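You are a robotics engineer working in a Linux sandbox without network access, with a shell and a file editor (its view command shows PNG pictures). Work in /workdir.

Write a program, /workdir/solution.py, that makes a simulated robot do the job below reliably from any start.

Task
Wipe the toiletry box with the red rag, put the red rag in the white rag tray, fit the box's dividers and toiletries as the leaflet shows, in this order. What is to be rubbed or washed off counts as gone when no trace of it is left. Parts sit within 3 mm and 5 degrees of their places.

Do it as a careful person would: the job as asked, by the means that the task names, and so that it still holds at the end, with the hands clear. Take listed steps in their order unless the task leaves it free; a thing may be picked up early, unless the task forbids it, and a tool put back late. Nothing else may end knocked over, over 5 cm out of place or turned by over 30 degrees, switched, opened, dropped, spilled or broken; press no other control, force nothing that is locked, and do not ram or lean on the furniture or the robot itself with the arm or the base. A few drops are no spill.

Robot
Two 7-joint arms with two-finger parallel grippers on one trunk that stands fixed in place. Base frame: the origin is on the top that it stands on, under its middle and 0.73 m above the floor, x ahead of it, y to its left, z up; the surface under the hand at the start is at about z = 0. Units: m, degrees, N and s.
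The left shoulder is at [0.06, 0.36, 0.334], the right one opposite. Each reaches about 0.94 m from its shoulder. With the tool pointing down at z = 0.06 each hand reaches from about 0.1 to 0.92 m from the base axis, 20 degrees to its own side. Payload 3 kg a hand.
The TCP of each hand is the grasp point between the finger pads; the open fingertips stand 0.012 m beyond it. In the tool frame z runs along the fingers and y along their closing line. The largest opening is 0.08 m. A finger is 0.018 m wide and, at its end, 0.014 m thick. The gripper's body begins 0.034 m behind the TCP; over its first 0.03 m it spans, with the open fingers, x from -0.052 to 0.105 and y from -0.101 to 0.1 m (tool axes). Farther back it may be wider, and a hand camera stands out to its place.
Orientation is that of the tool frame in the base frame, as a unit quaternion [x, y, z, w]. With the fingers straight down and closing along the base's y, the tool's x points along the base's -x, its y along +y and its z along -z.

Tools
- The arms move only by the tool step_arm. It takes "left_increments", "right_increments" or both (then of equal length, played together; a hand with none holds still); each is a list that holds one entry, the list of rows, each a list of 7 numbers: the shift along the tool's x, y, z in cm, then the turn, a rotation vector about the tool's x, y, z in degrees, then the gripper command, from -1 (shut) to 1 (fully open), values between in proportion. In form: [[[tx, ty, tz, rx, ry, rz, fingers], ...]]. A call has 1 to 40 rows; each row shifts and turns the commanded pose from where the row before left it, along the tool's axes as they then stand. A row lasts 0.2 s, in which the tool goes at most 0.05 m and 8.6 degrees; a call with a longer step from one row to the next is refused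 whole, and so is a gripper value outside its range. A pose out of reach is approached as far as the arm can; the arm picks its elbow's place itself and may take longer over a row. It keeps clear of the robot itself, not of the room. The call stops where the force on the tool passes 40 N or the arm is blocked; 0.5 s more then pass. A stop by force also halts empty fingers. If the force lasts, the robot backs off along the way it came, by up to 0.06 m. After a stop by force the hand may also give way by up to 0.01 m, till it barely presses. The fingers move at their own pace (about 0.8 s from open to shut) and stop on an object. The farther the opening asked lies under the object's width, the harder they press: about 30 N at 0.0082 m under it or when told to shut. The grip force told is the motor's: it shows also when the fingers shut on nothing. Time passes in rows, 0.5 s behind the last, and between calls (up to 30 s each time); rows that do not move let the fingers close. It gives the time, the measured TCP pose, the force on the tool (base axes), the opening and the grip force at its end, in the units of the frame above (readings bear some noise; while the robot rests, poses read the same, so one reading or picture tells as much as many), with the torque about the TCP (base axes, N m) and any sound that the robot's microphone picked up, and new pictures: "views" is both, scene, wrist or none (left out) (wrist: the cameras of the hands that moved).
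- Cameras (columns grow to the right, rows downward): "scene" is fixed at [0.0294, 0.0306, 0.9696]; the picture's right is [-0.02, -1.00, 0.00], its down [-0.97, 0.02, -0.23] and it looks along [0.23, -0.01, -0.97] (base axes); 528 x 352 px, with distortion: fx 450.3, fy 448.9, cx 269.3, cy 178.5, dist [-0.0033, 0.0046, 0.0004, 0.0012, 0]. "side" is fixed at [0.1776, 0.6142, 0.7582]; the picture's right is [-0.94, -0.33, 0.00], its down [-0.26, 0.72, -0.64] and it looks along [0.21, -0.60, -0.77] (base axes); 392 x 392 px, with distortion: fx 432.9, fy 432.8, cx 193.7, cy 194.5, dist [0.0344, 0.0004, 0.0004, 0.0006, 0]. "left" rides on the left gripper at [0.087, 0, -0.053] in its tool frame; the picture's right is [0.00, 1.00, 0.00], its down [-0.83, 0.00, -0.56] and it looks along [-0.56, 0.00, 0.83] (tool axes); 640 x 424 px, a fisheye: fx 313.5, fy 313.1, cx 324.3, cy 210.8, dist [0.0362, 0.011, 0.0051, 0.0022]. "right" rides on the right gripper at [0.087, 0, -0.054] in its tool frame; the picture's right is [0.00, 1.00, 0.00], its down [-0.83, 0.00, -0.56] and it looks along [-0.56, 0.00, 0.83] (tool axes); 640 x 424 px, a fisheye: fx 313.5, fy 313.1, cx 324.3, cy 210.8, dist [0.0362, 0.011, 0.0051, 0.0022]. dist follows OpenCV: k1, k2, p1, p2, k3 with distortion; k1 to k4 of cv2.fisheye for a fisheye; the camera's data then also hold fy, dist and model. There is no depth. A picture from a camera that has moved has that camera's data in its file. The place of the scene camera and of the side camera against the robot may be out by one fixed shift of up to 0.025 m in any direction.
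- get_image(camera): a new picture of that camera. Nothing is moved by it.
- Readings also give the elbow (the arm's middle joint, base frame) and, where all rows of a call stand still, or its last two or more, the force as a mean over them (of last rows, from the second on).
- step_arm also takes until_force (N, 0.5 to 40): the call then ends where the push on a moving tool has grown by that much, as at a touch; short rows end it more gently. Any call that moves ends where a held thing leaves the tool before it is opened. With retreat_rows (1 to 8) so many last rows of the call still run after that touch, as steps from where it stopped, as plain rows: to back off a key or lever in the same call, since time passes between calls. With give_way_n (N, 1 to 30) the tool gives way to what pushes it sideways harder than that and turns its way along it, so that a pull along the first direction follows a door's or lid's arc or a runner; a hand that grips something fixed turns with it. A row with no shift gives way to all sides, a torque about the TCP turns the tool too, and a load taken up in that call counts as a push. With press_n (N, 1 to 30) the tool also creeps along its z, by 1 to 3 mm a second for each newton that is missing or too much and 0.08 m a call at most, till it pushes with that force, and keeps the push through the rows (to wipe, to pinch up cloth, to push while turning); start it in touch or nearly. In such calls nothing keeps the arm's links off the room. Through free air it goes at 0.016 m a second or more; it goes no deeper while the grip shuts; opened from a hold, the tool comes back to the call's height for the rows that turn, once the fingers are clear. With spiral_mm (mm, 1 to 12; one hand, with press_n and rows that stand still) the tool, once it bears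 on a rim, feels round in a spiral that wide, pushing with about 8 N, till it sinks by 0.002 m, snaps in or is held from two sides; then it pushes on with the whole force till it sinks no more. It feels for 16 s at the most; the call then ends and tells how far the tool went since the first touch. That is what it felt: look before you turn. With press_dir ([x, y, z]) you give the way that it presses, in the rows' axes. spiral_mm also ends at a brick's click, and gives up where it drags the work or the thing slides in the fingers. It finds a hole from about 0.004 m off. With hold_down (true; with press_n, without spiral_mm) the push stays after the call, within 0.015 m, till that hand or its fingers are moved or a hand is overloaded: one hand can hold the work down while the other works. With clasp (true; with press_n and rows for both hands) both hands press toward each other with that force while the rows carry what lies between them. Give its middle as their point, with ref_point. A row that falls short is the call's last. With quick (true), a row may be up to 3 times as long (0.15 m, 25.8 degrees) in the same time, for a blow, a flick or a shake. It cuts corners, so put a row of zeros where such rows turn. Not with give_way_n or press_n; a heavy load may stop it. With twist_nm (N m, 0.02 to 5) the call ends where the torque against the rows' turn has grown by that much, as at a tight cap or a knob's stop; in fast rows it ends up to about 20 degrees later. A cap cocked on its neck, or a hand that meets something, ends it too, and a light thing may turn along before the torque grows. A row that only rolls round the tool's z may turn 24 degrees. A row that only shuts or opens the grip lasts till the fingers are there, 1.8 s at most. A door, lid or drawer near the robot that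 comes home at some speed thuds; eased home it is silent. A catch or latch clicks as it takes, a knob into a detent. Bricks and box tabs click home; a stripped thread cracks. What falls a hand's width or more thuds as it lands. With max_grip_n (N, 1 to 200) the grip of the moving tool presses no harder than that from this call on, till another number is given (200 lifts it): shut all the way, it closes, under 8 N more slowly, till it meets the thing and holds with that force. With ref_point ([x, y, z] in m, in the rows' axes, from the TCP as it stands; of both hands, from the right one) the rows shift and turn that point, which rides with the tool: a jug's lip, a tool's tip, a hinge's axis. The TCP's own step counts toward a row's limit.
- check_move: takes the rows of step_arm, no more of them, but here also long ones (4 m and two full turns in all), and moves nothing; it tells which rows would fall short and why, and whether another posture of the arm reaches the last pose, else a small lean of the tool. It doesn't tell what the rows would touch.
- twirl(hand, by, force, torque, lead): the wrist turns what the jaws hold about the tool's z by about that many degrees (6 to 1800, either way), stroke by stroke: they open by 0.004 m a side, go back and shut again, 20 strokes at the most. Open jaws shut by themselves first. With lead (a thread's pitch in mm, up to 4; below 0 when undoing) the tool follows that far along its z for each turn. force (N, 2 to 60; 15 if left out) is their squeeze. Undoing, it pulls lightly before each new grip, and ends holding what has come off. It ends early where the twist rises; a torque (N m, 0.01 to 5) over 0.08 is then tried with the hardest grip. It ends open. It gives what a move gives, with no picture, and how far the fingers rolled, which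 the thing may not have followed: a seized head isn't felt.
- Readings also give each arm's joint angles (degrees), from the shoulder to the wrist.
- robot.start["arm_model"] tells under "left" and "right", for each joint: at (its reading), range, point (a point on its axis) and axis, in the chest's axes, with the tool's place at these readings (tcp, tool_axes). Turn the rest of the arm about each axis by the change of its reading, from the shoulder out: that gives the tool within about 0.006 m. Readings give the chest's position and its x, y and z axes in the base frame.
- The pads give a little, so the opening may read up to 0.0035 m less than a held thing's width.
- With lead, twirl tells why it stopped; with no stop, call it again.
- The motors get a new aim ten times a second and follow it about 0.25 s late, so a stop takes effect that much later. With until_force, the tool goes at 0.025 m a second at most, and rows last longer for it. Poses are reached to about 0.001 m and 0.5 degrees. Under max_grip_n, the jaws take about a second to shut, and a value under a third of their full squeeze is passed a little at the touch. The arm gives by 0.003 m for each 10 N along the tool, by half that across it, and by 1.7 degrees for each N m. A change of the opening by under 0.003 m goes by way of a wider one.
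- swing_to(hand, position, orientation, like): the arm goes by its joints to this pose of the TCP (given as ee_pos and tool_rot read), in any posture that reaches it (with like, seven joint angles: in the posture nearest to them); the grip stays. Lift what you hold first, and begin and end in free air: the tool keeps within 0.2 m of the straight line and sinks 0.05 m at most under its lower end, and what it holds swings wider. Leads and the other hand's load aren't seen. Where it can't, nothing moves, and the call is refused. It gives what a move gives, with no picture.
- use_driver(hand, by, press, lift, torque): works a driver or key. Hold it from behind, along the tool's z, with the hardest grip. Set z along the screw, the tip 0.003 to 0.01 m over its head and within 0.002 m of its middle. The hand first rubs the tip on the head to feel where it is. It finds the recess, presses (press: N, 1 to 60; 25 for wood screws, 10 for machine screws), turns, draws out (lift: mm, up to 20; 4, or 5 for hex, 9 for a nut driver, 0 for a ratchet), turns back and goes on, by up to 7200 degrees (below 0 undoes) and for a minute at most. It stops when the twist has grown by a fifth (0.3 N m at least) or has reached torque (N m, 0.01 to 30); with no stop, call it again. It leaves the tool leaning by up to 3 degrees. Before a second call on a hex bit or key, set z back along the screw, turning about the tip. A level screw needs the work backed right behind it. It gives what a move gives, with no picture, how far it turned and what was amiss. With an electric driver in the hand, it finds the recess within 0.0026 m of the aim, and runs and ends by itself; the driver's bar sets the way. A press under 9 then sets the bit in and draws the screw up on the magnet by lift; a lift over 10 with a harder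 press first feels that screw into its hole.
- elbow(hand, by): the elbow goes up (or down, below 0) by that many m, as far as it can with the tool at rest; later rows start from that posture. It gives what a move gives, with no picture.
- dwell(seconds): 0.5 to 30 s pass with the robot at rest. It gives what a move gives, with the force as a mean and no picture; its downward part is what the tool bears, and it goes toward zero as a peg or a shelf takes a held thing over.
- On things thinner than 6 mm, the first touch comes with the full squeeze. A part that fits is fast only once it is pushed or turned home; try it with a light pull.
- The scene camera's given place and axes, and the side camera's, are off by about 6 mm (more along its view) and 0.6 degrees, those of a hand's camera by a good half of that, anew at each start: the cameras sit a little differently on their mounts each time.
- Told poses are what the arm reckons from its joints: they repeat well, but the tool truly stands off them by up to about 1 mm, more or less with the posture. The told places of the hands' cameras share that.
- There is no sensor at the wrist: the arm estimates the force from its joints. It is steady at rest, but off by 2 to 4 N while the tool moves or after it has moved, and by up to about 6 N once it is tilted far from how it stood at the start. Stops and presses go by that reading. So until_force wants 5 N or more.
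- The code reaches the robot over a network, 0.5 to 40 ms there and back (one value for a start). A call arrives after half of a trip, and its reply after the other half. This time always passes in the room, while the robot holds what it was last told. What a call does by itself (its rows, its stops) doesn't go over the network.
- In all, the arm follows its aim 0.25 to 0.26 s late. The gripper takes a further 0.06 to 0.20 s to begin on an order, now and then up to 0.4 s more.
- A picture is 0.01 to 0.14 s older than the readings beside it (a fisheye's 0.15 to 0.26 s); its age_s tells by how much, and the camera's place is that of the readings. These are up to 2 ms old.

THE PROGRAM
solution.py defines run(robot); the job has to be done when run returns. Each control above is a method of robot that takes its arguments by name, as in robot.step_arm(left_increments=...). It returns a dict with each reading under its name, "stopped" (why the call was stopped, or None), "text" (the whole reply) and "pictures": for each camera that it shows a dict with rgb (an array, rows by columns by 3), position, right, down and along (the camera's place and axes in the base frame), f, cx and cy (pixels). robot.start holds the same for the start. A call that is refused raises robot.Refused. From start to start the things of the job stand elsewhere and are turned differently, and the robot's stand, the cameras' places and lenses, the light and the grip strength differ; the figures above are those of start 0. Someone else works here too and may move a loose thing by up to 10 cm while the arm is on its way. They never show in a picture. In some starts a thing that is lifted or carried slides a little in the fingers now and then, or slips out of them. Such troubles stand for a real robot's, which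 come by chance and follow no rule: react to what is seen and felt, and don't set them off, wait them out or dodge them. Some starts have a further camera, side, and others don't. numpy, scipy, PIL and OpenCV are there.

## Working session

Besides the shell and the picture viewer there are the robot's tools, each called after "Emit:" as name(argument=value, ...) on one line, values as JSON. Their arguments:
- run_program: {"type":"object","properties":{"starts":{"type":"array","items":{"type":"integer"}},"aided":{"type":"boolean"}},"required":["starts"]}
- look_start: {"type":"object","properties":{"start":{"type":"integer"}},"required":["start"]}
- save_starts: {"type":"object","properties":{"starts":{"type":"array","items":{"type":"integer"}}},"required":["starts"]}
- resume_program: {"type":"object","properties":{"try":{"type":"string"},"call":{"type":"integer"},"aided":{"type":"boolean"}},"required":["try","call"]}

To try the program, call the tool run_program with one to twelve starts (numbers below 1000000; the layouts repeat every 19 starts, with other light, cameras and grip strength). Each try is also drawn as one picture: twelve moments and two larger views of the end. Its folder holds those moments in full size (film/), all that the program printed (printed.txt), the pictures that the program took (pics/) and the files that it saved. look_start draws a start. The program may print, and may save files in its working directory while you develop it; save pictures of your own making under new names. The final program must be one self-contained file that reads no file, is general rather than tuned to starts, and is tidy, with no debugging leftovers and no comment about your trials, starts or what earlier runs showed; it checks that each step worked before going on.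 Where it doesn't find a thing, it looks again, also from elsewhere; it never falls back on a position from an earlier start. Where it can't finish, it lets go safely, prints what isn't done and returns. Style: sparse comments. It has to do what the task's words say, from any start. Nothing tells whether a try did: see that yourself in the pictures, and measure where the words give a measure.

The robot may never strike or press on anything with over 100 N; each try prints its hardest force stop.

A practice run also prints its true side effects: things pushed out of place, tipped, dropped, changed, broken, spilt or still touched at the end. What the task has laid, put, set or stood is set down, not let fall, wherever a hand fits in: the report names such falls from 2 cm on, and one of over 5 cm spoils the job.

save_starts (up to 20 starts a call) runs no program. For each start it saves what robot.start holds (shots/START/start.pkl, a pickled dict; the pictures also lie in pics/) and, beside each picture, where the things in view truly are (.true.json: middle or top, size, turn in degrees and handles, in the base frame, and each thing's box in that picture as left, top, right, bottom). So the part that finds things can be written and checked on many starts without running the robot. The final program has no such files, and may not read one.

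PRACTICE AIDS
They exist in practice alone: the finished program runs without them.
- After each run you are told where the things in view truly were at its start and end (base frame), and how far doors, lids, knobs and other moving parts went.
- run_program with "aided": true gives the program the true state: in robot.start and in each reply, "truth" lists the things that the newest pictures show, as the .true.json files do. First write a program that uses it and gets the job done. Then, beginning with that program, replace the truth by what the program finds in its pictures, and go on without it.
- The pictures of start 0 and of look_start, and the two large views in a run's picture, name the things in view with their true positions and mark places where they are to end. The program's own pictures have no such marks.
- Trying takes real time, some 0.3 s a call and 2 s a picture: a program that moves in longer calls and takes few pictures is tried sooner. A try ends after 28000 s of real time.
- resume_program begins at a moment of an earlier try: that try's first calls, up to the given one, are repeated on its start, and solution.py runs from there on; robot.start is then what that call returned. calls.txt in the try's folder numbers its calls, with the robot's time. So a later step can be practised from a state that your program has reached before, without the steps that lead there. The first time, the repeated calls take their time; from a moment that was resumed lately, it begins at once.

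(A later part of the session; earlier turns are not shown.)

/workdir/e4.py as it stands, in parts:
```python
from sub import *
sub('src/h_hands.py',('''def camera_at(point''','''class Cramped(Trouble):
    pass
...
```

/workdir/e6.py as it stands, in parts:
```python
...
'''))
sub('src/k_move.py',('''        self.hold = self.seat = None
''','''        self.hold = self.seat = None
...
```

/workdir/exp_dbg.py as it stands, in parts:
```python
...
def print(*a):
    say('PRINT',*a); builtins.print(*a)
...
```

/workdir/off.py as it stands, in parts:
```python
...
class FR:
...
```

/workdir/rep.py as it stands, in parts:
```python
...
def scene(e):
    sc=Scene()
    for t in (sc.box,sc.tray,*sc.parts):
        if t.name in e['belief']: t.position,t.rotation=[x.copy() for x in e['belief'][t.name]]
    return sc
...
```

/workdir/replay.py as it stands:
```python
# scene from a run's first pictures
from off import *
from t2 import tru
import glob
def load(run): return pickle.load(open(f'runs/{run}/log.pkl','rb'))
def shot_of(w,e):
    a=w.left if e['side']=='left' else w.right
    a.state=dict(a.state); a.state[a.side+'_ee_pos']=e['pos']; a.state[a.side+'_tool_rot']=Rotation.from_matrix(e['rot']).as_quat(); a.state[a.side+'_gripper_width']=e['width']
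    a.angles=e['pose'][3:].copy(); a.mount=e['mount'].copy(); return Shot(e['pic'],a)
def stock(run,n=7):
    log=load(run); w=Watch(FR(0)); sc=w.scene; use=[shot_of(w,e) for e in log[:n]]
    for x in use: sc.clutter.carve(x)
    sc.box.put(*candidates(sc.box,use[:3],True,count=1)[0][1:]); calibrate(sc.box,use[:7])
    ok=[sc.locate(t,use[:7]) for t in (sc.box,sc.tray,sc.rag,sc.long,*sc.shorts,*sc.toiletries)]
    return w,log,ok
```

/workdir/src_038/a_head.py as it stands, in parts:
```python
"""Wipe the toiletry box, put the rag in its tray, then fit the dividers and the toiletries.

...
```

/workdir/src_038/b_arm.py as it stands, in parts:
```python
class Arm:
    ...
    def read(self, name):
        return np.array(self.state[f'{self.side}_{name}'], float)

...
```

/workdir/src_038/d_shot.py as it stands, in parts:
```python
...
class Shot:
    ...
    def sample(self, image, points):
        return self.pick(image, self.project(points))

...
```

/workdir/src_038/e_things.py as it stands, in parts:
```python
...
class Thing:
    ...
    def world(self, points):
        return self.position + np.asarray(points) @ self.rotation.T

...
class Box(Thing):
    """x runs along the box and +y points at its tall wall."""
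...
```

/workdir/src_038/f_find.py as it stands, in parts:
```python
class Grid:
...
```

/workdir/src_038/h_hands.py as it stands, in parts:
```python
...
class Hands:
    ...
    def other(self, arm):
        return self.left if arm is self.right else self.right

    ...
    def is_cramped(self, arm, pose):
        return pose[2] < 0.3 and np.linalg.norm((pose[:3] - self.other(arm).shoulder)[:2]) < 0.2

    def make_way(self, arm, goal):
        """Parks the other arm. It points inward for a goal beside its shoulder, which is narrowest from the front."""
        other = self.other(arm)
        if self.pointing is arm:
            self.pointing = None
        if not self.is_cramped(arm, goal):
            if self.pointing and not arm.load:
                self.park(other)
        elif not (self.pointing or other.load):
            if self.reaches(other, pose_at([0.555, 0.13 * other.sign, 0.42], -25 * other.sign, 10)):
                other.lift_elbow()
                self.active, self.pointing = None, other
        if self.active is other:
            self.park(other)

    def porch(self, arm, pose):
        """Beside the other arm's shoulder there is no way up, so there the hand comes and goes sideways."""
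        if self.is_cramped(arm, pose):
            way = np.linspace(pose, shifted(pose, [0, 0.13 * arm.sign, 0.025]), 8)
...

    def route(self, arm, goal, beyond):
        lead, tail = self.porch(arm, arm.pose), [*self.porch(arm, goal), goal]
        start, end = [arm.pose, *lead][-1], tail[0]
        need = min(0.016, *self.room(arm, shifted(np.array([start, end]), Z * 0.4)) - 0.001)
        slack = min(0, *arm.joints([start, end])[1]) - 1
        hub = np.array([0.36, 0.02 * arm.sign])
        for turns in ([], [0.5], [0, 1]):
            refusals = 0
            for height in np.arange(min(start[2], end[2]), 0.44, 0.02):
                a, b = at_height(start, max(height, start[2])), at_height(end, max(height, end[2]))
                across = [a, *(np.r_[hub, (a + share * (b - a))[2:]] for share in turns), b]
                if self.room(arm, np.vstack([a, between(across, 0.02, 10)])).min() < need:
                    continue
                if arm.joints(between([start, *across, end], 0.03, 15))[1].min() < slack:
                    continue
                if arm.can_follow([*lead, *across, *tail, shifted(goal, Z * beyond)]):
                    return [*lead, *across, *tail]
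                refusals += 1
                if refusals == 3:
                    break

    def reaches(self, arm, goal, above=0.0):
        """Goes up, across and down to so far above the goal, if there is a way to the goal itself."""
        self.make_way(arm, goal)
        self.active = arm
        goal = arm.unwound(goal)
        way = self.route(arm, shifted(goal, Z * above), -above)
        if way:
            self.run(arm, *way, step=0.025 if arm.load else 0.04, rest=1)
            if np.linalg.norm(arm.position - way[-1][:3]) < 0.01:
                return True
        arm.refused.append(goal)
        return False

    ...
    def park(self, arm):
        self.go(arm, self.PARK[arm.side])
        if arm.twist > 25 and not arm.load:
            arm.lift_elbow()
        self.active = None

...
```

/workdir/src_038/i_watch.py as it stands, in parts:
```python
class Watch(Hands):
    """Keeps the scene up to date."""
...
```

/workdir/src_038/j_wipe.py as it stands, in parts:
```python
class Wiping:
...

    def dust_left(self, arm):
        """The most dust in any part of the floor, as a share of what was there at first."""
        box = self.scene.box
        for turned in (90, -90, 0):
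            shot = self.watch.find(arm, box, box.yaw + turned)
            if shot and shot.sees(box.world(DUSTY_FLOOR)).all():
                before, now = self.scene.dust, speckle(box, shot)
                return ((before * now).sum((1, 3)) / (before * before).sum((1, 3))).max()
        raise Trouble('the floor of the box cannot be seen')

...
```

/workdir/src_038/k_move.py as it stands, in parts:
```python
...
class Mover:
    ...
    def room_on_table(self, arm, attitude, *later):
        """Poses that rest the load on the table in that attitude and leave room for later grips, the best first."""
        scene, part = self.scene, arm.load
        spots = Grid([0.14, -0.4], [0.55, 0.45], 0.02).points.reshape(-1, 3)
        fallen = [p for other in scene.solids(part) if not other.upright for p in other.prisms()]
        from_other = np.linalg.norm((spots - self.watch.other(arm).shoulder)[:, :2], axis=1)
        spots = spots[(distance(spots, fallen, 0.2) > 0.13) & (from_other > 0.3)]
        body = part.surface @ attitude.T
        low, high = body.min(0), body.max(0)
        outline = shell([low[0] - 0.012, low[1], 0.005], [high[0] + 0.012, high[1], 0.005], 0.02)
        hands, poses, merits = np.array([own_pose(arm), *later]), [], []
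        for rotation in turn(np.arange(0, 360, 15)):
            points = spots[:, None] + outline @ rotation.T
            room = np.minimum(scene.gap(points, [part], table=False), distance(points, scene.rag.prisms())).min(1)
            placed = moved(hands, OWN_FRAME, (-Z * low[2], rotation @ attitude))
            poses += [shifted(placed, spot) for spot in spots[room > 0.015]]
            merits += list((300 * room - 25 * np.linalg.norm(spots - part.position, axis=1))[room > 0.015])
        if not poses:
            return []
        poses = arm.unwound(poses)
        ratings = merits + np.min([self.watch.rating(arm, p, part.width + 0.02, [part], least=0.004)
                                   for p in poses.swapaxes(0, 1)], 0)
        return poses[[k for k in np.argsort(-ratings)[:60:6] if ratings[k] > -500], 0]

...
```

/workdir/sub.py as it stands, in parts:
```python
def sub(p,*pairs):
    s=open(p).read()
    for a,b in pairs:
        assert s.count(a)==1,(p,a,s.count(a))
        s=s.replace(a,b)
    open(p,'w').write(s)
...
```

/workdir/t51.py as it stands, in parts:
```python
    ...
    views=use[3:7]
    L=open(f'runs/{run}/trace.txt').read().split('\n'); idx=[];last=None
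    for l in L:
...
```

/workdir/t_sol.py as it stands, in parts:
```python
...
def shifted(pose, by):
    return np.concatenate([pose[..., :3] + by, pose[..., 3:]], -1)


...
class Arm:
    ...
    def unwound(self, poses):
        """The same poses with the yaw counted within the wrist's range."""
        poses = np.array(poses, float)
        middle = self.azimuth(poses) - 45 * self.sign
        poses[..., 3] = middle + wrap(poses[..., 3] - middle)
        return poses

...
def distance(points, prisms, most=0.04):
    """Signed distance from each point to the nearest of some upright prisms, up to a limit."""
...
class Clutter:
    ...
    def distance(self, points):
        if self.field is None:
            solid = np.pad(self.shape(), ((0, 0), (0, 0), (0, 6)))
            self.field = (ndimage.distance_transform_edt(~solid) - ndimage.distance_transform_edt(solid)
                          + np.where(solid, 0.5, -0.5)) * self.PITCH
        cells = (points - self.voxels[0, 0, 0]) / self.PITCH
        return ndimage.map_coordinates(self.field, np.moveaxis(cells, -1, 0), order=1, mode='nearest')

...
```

View /workdir/v/m.png

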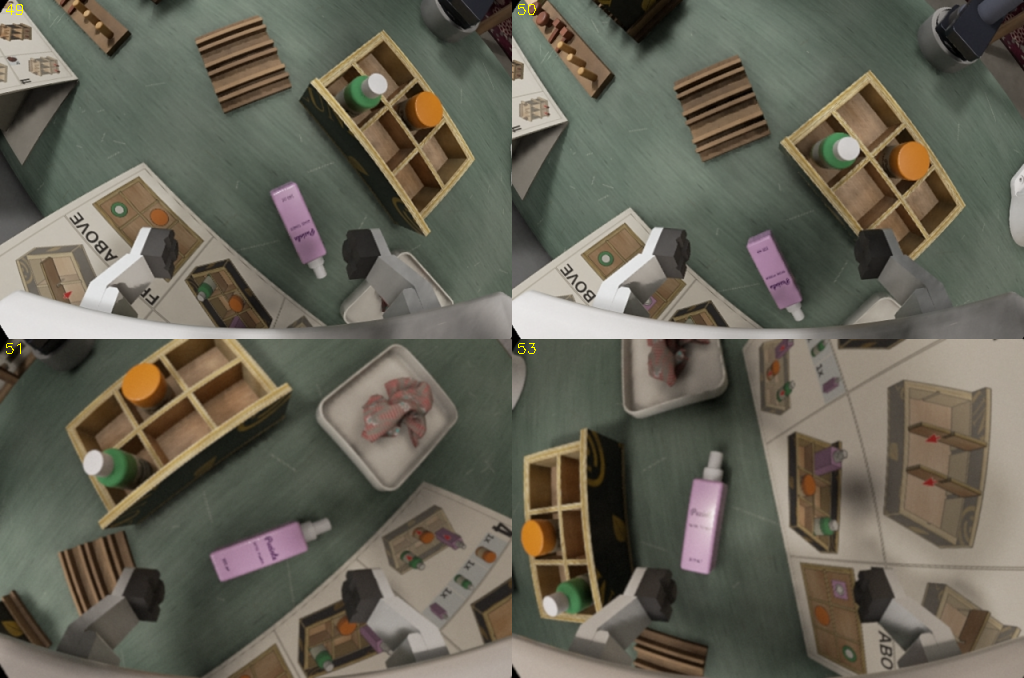

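```bash
cd /workdir && awk '/===== lotion/{f=1} /===== toner/{exit} f' runs/035_start79/trace.txt | grep -v 'confirm\|locate ' | sed 's/left hand would fall short//; s/; another posture.*//; s/short by.*//' | cut -c1-175 | uniq | awk '{k=substr($0,1,60); if(k!=p) print; p=k}' | head -60
```

```text
===== lotion bottle
     park  ->  left [-39.3 -28.5  15.1 139.7   2.7  82.3 -17.6]
t471 snap 39 look_at<view left [ 258.8 -326.8  208.1] [-15.  34.   0.] w79.9 
t475 snap 40 pick<fit left [ 215.6 -315.3  139. ] [-30.  10.  -0.] w56.1 
     grasp lotion bottle left [ 214. -315.   79.] [-30.  10.  -0.] grip [ 0.  0. 78.] [ 0. 10.  0.] w 0.038
t478   play left 1 {'until_force': 12} [ 213.4 -313.9   78.6] F [ 0.4 -1.4 -0.3] w56.1 
     width 37.1 F [ 1.   0.1 -1.1]
   check left [  0.21  -0.31   0.1  -30.    10.    -0.  ] [  0.3   -0.01   0.08 -16.58   9.99  -0.48] : row 1, 2, 3, 4 (row 1: the arm would meet the robot's body; 
t498   play left 2 {'until_force': 8} [ 479.8 -260.4   82.8] F [-1.4  0.   0.1] w37.1 
t501   play left 6 {'until_force': 6} [ 479.2 -260.6   78. ] F [-1.5 -1.9  0.2] w37.1 stopped in row 5 (left hand): the force on the tool changed by as much as was asked; the 
     put_away  ->  
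PRINT Trying again: no way to carry the lotion bottle with this hold
===== lotion bottle
   check left [  0.48  -0.26   0.2  -30.04   9.74  -0.53] [ 0.38  0.5   0.36 10.   15.    0.  ] : row 2, 3, 4, 5, 6, 7, 8, 9, 10 (row 2: the arm would meet the other arm; 
PRINT Trying again: no clear way for the arm
===== lotion bottle
t513 snap 41 look_at<view left [ 439.2 -249.4  207.3] [-195.1   34.     0. ] w79.9 
t516 snap 42 pick<fit left [ 480.7 -261.1  139.8] [-195.1    0.     0. ] w56.1 
     grasp lotion bottle left [ 481. -261.   79.] [-195.    0.    0.] grip [ 0.  0. 78.] [0. 0. 0.] w 0.038
t519   play left 1 {'until_force': 12} [ 480.7 -260.5   78.4] F [-1.6 -0.6  0.8] w56.1 
     width 37.1 F [-0.8 -1.5 -0.5]
   check left [   0.48   -0.26    0.1  -195.11    0.      0.  ] [   0.3    -0.01    0.08 -181.54   -0.32   -0.65] : row 3, 4, 5, 6, 7, 8 (row 3: the arm would meet the other a
t539   play left 2 {'until_force': 8} [ 480.4 -259.6   81.5] F [-1.3  0.5  0.4] w37.1 
t540   play left 6 {'until_force': 6} [ 480.5 -259.9   78.6] F [-0.6 -0.9  2.7] w37.1 stopped in row 5 (left hand): the force on the tool changed by as much as was asked; the 
     put_away  ->  
PRINT Trying again: no way to carry the lotion bottle with this hold
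===== lotion bottle
t549 snap 43 look_at<view left [ 443.  -239.9  207.1] [-210.   34.    0.] w79.9 
t552 snap 44 pick<fit left [ 481.5 -261.6  140.1] [-210.   10.   -0.] w56.1 
     grasp lotion bottle left [ 482. -261.   79.] [-210.   10.   -0.] grip [ 0.  0. 78.] [ 0. 10.  0.] w 0.038
t555   play left 1 {'until_force': 12} [ 482.5 -260.8   78.2] F [-0.2  1.4  0.2] w56.1 
     width 37.1 F [-1.3 -1.6 -0.4]
t566 snap 45 sight<bring left [299.9 -14.2 235.2] [-181.6   10.    -0.5] w37.1 HELD lotion bottle -
t569   play left 2 {'until_force': 10} [301.5 -14.2 168.8] F [-0.8 -0.7  1.4] w37.1 
t569 snap 46 sight<bring left [301.5 -14.2 168.8] [-181.5   10.     0.3] w37.1 HELD lotion bottle -
t573   play left 3 {'until_force': 8} [301.2 -13.8  88.8] F [0.4 0.  0.3] w37.1 
t576   play left 4 {'until_force': 6} [300.7 -14.3  85.1] F [-1.1 -0.6  1.6] w37.1 stopped in row 3 (left hand): the force on the tool changed by as much as was asked; the c
t581 snap 47 look_at<view left [260.5 -11.  206.7] [-181.6   34.     0. ] w79.9 
     inspect  lotion bottle ->  seen off [-0.6 -1.1 -0.2] e0.41
```

```bash
cd /workdir && cat > e7.py <<'EOF'
from sub import *
sub('src/h_hands.py',('''        other = self.other(arm)
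        if self.pointing is arm:
            self.pointing = None
        if not self.is_cramped(arm, goal):
            if self.pointing and not arm.load:
                self.park(other)
        elif not (self.pointing or other.load):
''','''        other = self.other(arm)
        if not self.is_cramped(arm, goal):
            if self.pointing is other and not arm.load:
                self.park(other)
        elif self.pointing is not other and not other.load:
'''),
('''        if self.active is other:
            self.park(other)

''','''        if self.active is other:
            self.park(other)
        if self.pointing is arm:
            self.pointing = None

'''),
('''    def route(self, arm, goal, beyond):
        lead, tail = self.porch(arm, arm.pose), [*self.porch(arm, goal), goal]
''','''    def route(self, arm, goal, beyond, lead):
        tail = [*self.porch(arm, goal), goal]
'''),
('''        goal = arm.unwound(goal)
        way = self.route(arm, shifted(goal, Z * above), -above)
''','''        goal, raised = arm.unwound(goal), shifted(arm.pose, Z * 0.09)
        route = partial(self.route, arm, shifted(goal, Z * above), -above)
        way = route(self.porch(arm, arm.pose))
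        if not way and self.is_cramped(arm, arm.pose):
            way = route([raised, *self.porch(arm, raised)])
'''))
sub('src/k_move.py',('''        spots = spots[(distance(spots, fallen, 0.2) > 0.13) & (from_other > 0.3)]
''','''        shut_in = (arm.sign * spots[:, 1] < -0.14) & bool(self.watch.pointing)
        spots = spots[(distance(spots, fallen, 0.2) > 0.13) & (from_other > 0.3) & ~shut_in]
'''))
EOF
PYTHONPATH=. python e7.py; cat src/*.py > t_sol.py; python -c "import t_sol"; sed -n '/def is_cramped/,/def go(/p' src/h_hands.py
```

```text
    def is_cramped(self, arm, pose):
        return pose[2] < 0.3 and np.linalg.norm((pose[:3] - self.other(arm).shoulder)[:2]) < 0.2

    def make_way(self, arm, goal):
        """Parks the other arm. It points inward for a goal beside its shoulder, which is narrowest from the front."""
        other = self.other(arm)
        if not self.is_cramped(arm, goal):
            if self.pointing is other and not arm.load:
                self.park(other)
        elif self.pointing is not other and not other.load:
            if self.reaches(other, pose_at([0.555, 0.13 * other.sign, 0.42], -25 * other.sign, 10)):
                other.lift_elbow()
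                self.active, self.pointing = None, other
        if self.active is other:
            self.park(other)
        if self.pointing is arm:
            self.pointing = None

    def porch(self, arm, pose):
        """Beside the other arm's shoulder there is no way up, so there the hand comes and goes sideways."""
        if self.is_cramped(arm, pose):
            way = np.linspace(pose, shifted(pose, [0, 0.13 * arm.sign, 0.025]), 8)
            room = self.room(arm, way)
            if room.min() > min(room[0], 0.008) - 0.003:
                return [way[-1]]
        return []

    def route(self, arm, goal, beyond, lead):
        tail = [*self.porch(arm, goal), goal]
        start, end = [arm.pose, *lead][-1], tail[0]
        need = min(0.016, *self.room(arm, shifted(np.array([start, end]), Z * 0.4)) - 0.001)
        slack = min(0, *arm.joints([start, end])[1]) - 1
        hub = np.array([0.36, 0.02 * arm.sign])
        for turns in ([], [0.5], [0, 1]):
            refusals = 0
            for height in np.arange(min(start[2], end[2]), 0.44, 0.02):
                a, b = at_height(start, max(height, start[2])), at_height(end, max(height, end[2]))
                across = [a, *(np.r_[hub, (a + share * (b - a))[2:]] for share in turns), b]
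                if self.room(arm, np.vstack([a, between(across, 0.02, 10)])).min() < need:
                    continue
                if arm.joints(between([start, *across, end], 0.03, 15))[1].min() < slack:
                    continue
                if arm.can_follow([*lead, *across, *tail, shifted(goal, Z * beyond)]):
                    return [*lead, *across, *tail]
                refusals += 1
                if refusals == 3:
                    break

    def reaches(self, arm, goal, above=0.0):
        """Goes up, across and down to so far above the goal, if there is a way to the goal itself."""
        self.make_way(arm, goal)
        self.active = arm
        goal, raised = arm.unwound(goal), shifted(arm.pose, Z * 0.09)
        route = partial(self.route, arm, shifted(goal, Z * above), -above)
        way = route(self.porch(arm, arm.pose))
        if not way and self.is_cramped(arm, arm.pose):
            way = route([raised, *self.porch(arm, raised)])
        if way:
            self.run(arm, *way, step=0.025 if arm.load else 0.04, rest=1)
            if np.linalg.norm(arm.position - way[-1][:3]) < 0.01:
                return True
        arm.refused.append(goal)
        return False

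    def go(self, arm, goal):
```

```bash
cd /workdir && cat > e8.py <<'EOF'
from sub import *
sub('src/h_hands.py',('''        other = self.other(arm)
        if not self.is_cramped(arm, goal):
            if self.pointing is other and not arm.load:
                self.park(other)
        elif self.pointing is not other and not other.load:
''','''        other = self.other(arm)
        if self.pointing is arm:
            self.pointing = None
        if not self.is_cramped(arm, goal):
            if self.pointing and not arm.load:
                self.park(other)
        elif not (self.pointing or other.load):
'''),
('''            self.park(other)
        if self.pointing is arm:
            self.pointing = None

''','''            self.park(other)

'''))
EOF
PYTHONPATH=. python e8.py; cat src/*.py > t_sol.py; python -c "import t_sol"; diff -r src_038 src | head -60; cat src/*.py exp_dbg.py > solution.py; cp -r src src_039; python -c "print([(n,n%19) for n in (136,123,124,125,126,127,128,129,130,131,132,133)])"
```

```text
diff -r src_038/h_hands.py src/h_hands.py
85,86c85,86
<     def route(self, arm, goal, beyond):
<         lead, tail = self.porch(arm, arm.pose), [*self.porch(arm, goal), goal]
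---
>     def route(self, arm, goal, beyond, lead):
>         tail = [*self.porch(arm, goal), goal]
110,111c110,114
<         goal = arm.unwound(goal)
<         way = self.route(arm, shifted(goal, Z * above), -above)
---
>         goal, raised = arm.unwound(goal), shifted(arm.pose, Z * 0.09)
>         route = partial(self.route, arm, shifted(goal, Z * above), -above)
>         way = route(self.porch(arm, arm.pose))
>         if not way and self.is_cramped(arm, arm.pose):
>             way = route([raised, *self.porch(arm, raised)])
diff -r src_038/k_move.py src/k_move.py
269c269,270
<         spots = spots[(distance(spots, fallen, 0.2) > 0.13) & (from_other > 0.3)]
---
>         shut_in = (arm.sign * spots[:, 1] < -0.14) & bool(self.watch.pointing)
>         spots = spots[(distance(spots, fallen, 0.2) > 0.13) & (from_other > 0.3) & ~shut_in]
[(136, 3), (123, 9), (124, 10), (125, 11), (126, 12), (127, 13), (128, 14), (129, 15), (130, 16), (131, 17), (132, 18), (133, 0)]
```

View /workdir/runs/038_start120/film.png

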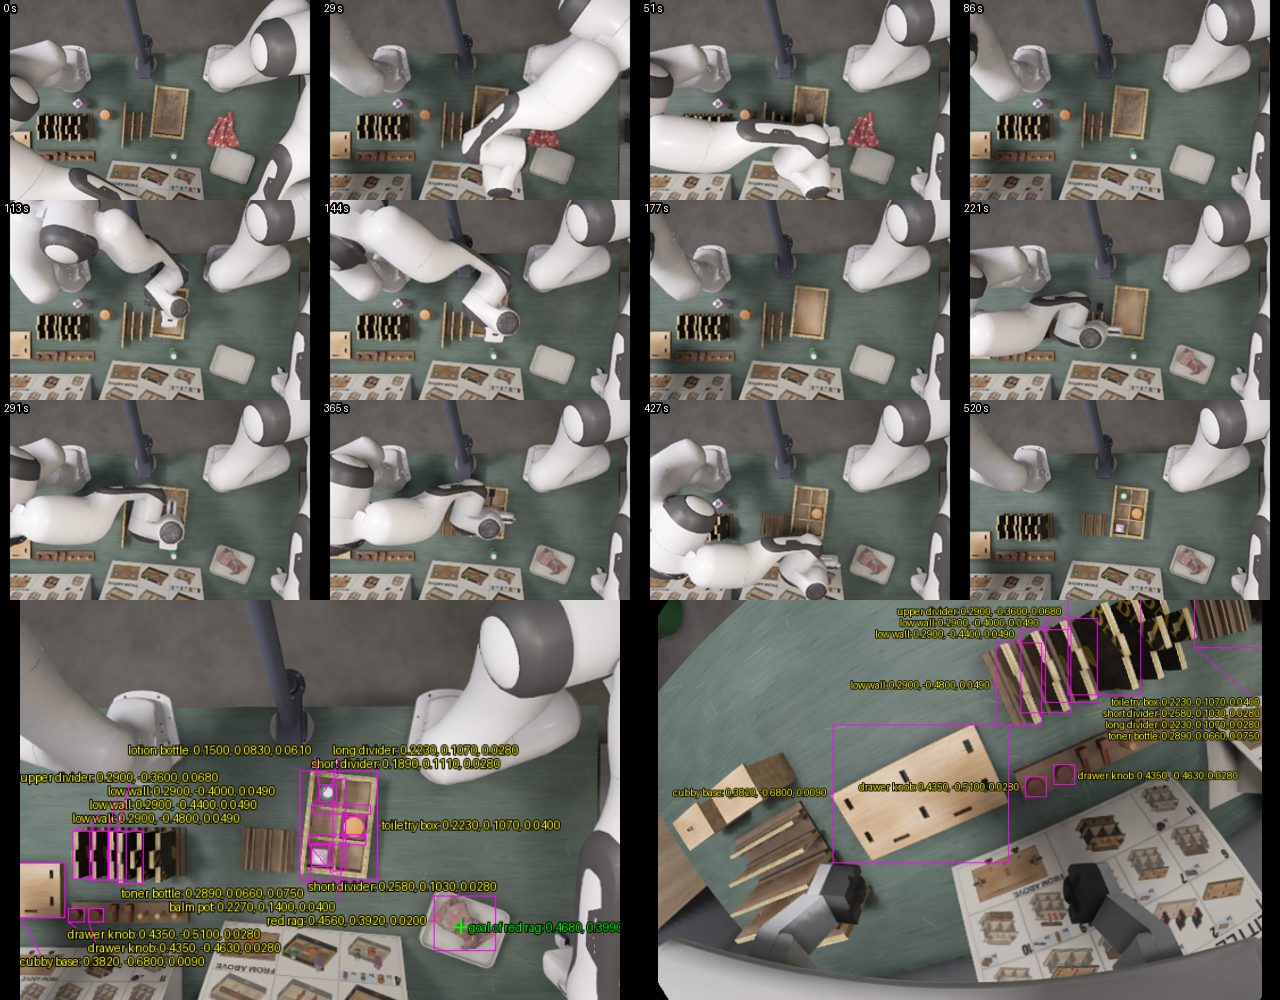

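```bash
cd /workdir && cat > t62.py <<'EOF'
from replay import *
import sys
G=Grid([-0.104,-0.064],[0.104,0.064],0.0008).points+Z*Box.FLOOR
def rect(w,e,nxt):
    sh=shot_of(w,e); b=w.scene.box; b.position,b.rotation=nxt['belief']['toiletry box']
    im=sh.sample(sh.rgb,b.world(G)).swapaxes(0,1); m=np.median(im[30:-30,30:-30]); return np.uint8(np.clip((im/m-.45)*230,0,255))
tiles=[]
for run in sys.argv[1:]:
    log=load(run); w=Watch(FR(0)); [shot_of(w,e) for e in log[:3]]
    tr=open(f'runs/{run}/trace.txt').read().split('\n')
    k=[i for i,l in enumerate(tr) if 'dust_left' in l][-1]
    n=[int(l.split()[2]) for l in tr[:k] if ' snap ' in l][-1]
    a,b=rect(w,log[5],log[7]),rect(w,log[n],log[n+1]).copy()
    cv2.putText(b,run[9:],(2,14),0,.5,(255,255,0),1); tiles.append(np.hstack([a,b]))
while len(tiles)%3: tiles.append(tiles[0]*0)
cv2.imwrite('v/m.png',np.vstack([np.hstack(tiles[i:i+3]) for i in range(0,len(tiles),3)])[...,::-1])
EOF
python t62.py $(ls runs | grep '^038') 037_start80 037_start110 037_start109
```

```text
(no output)
```

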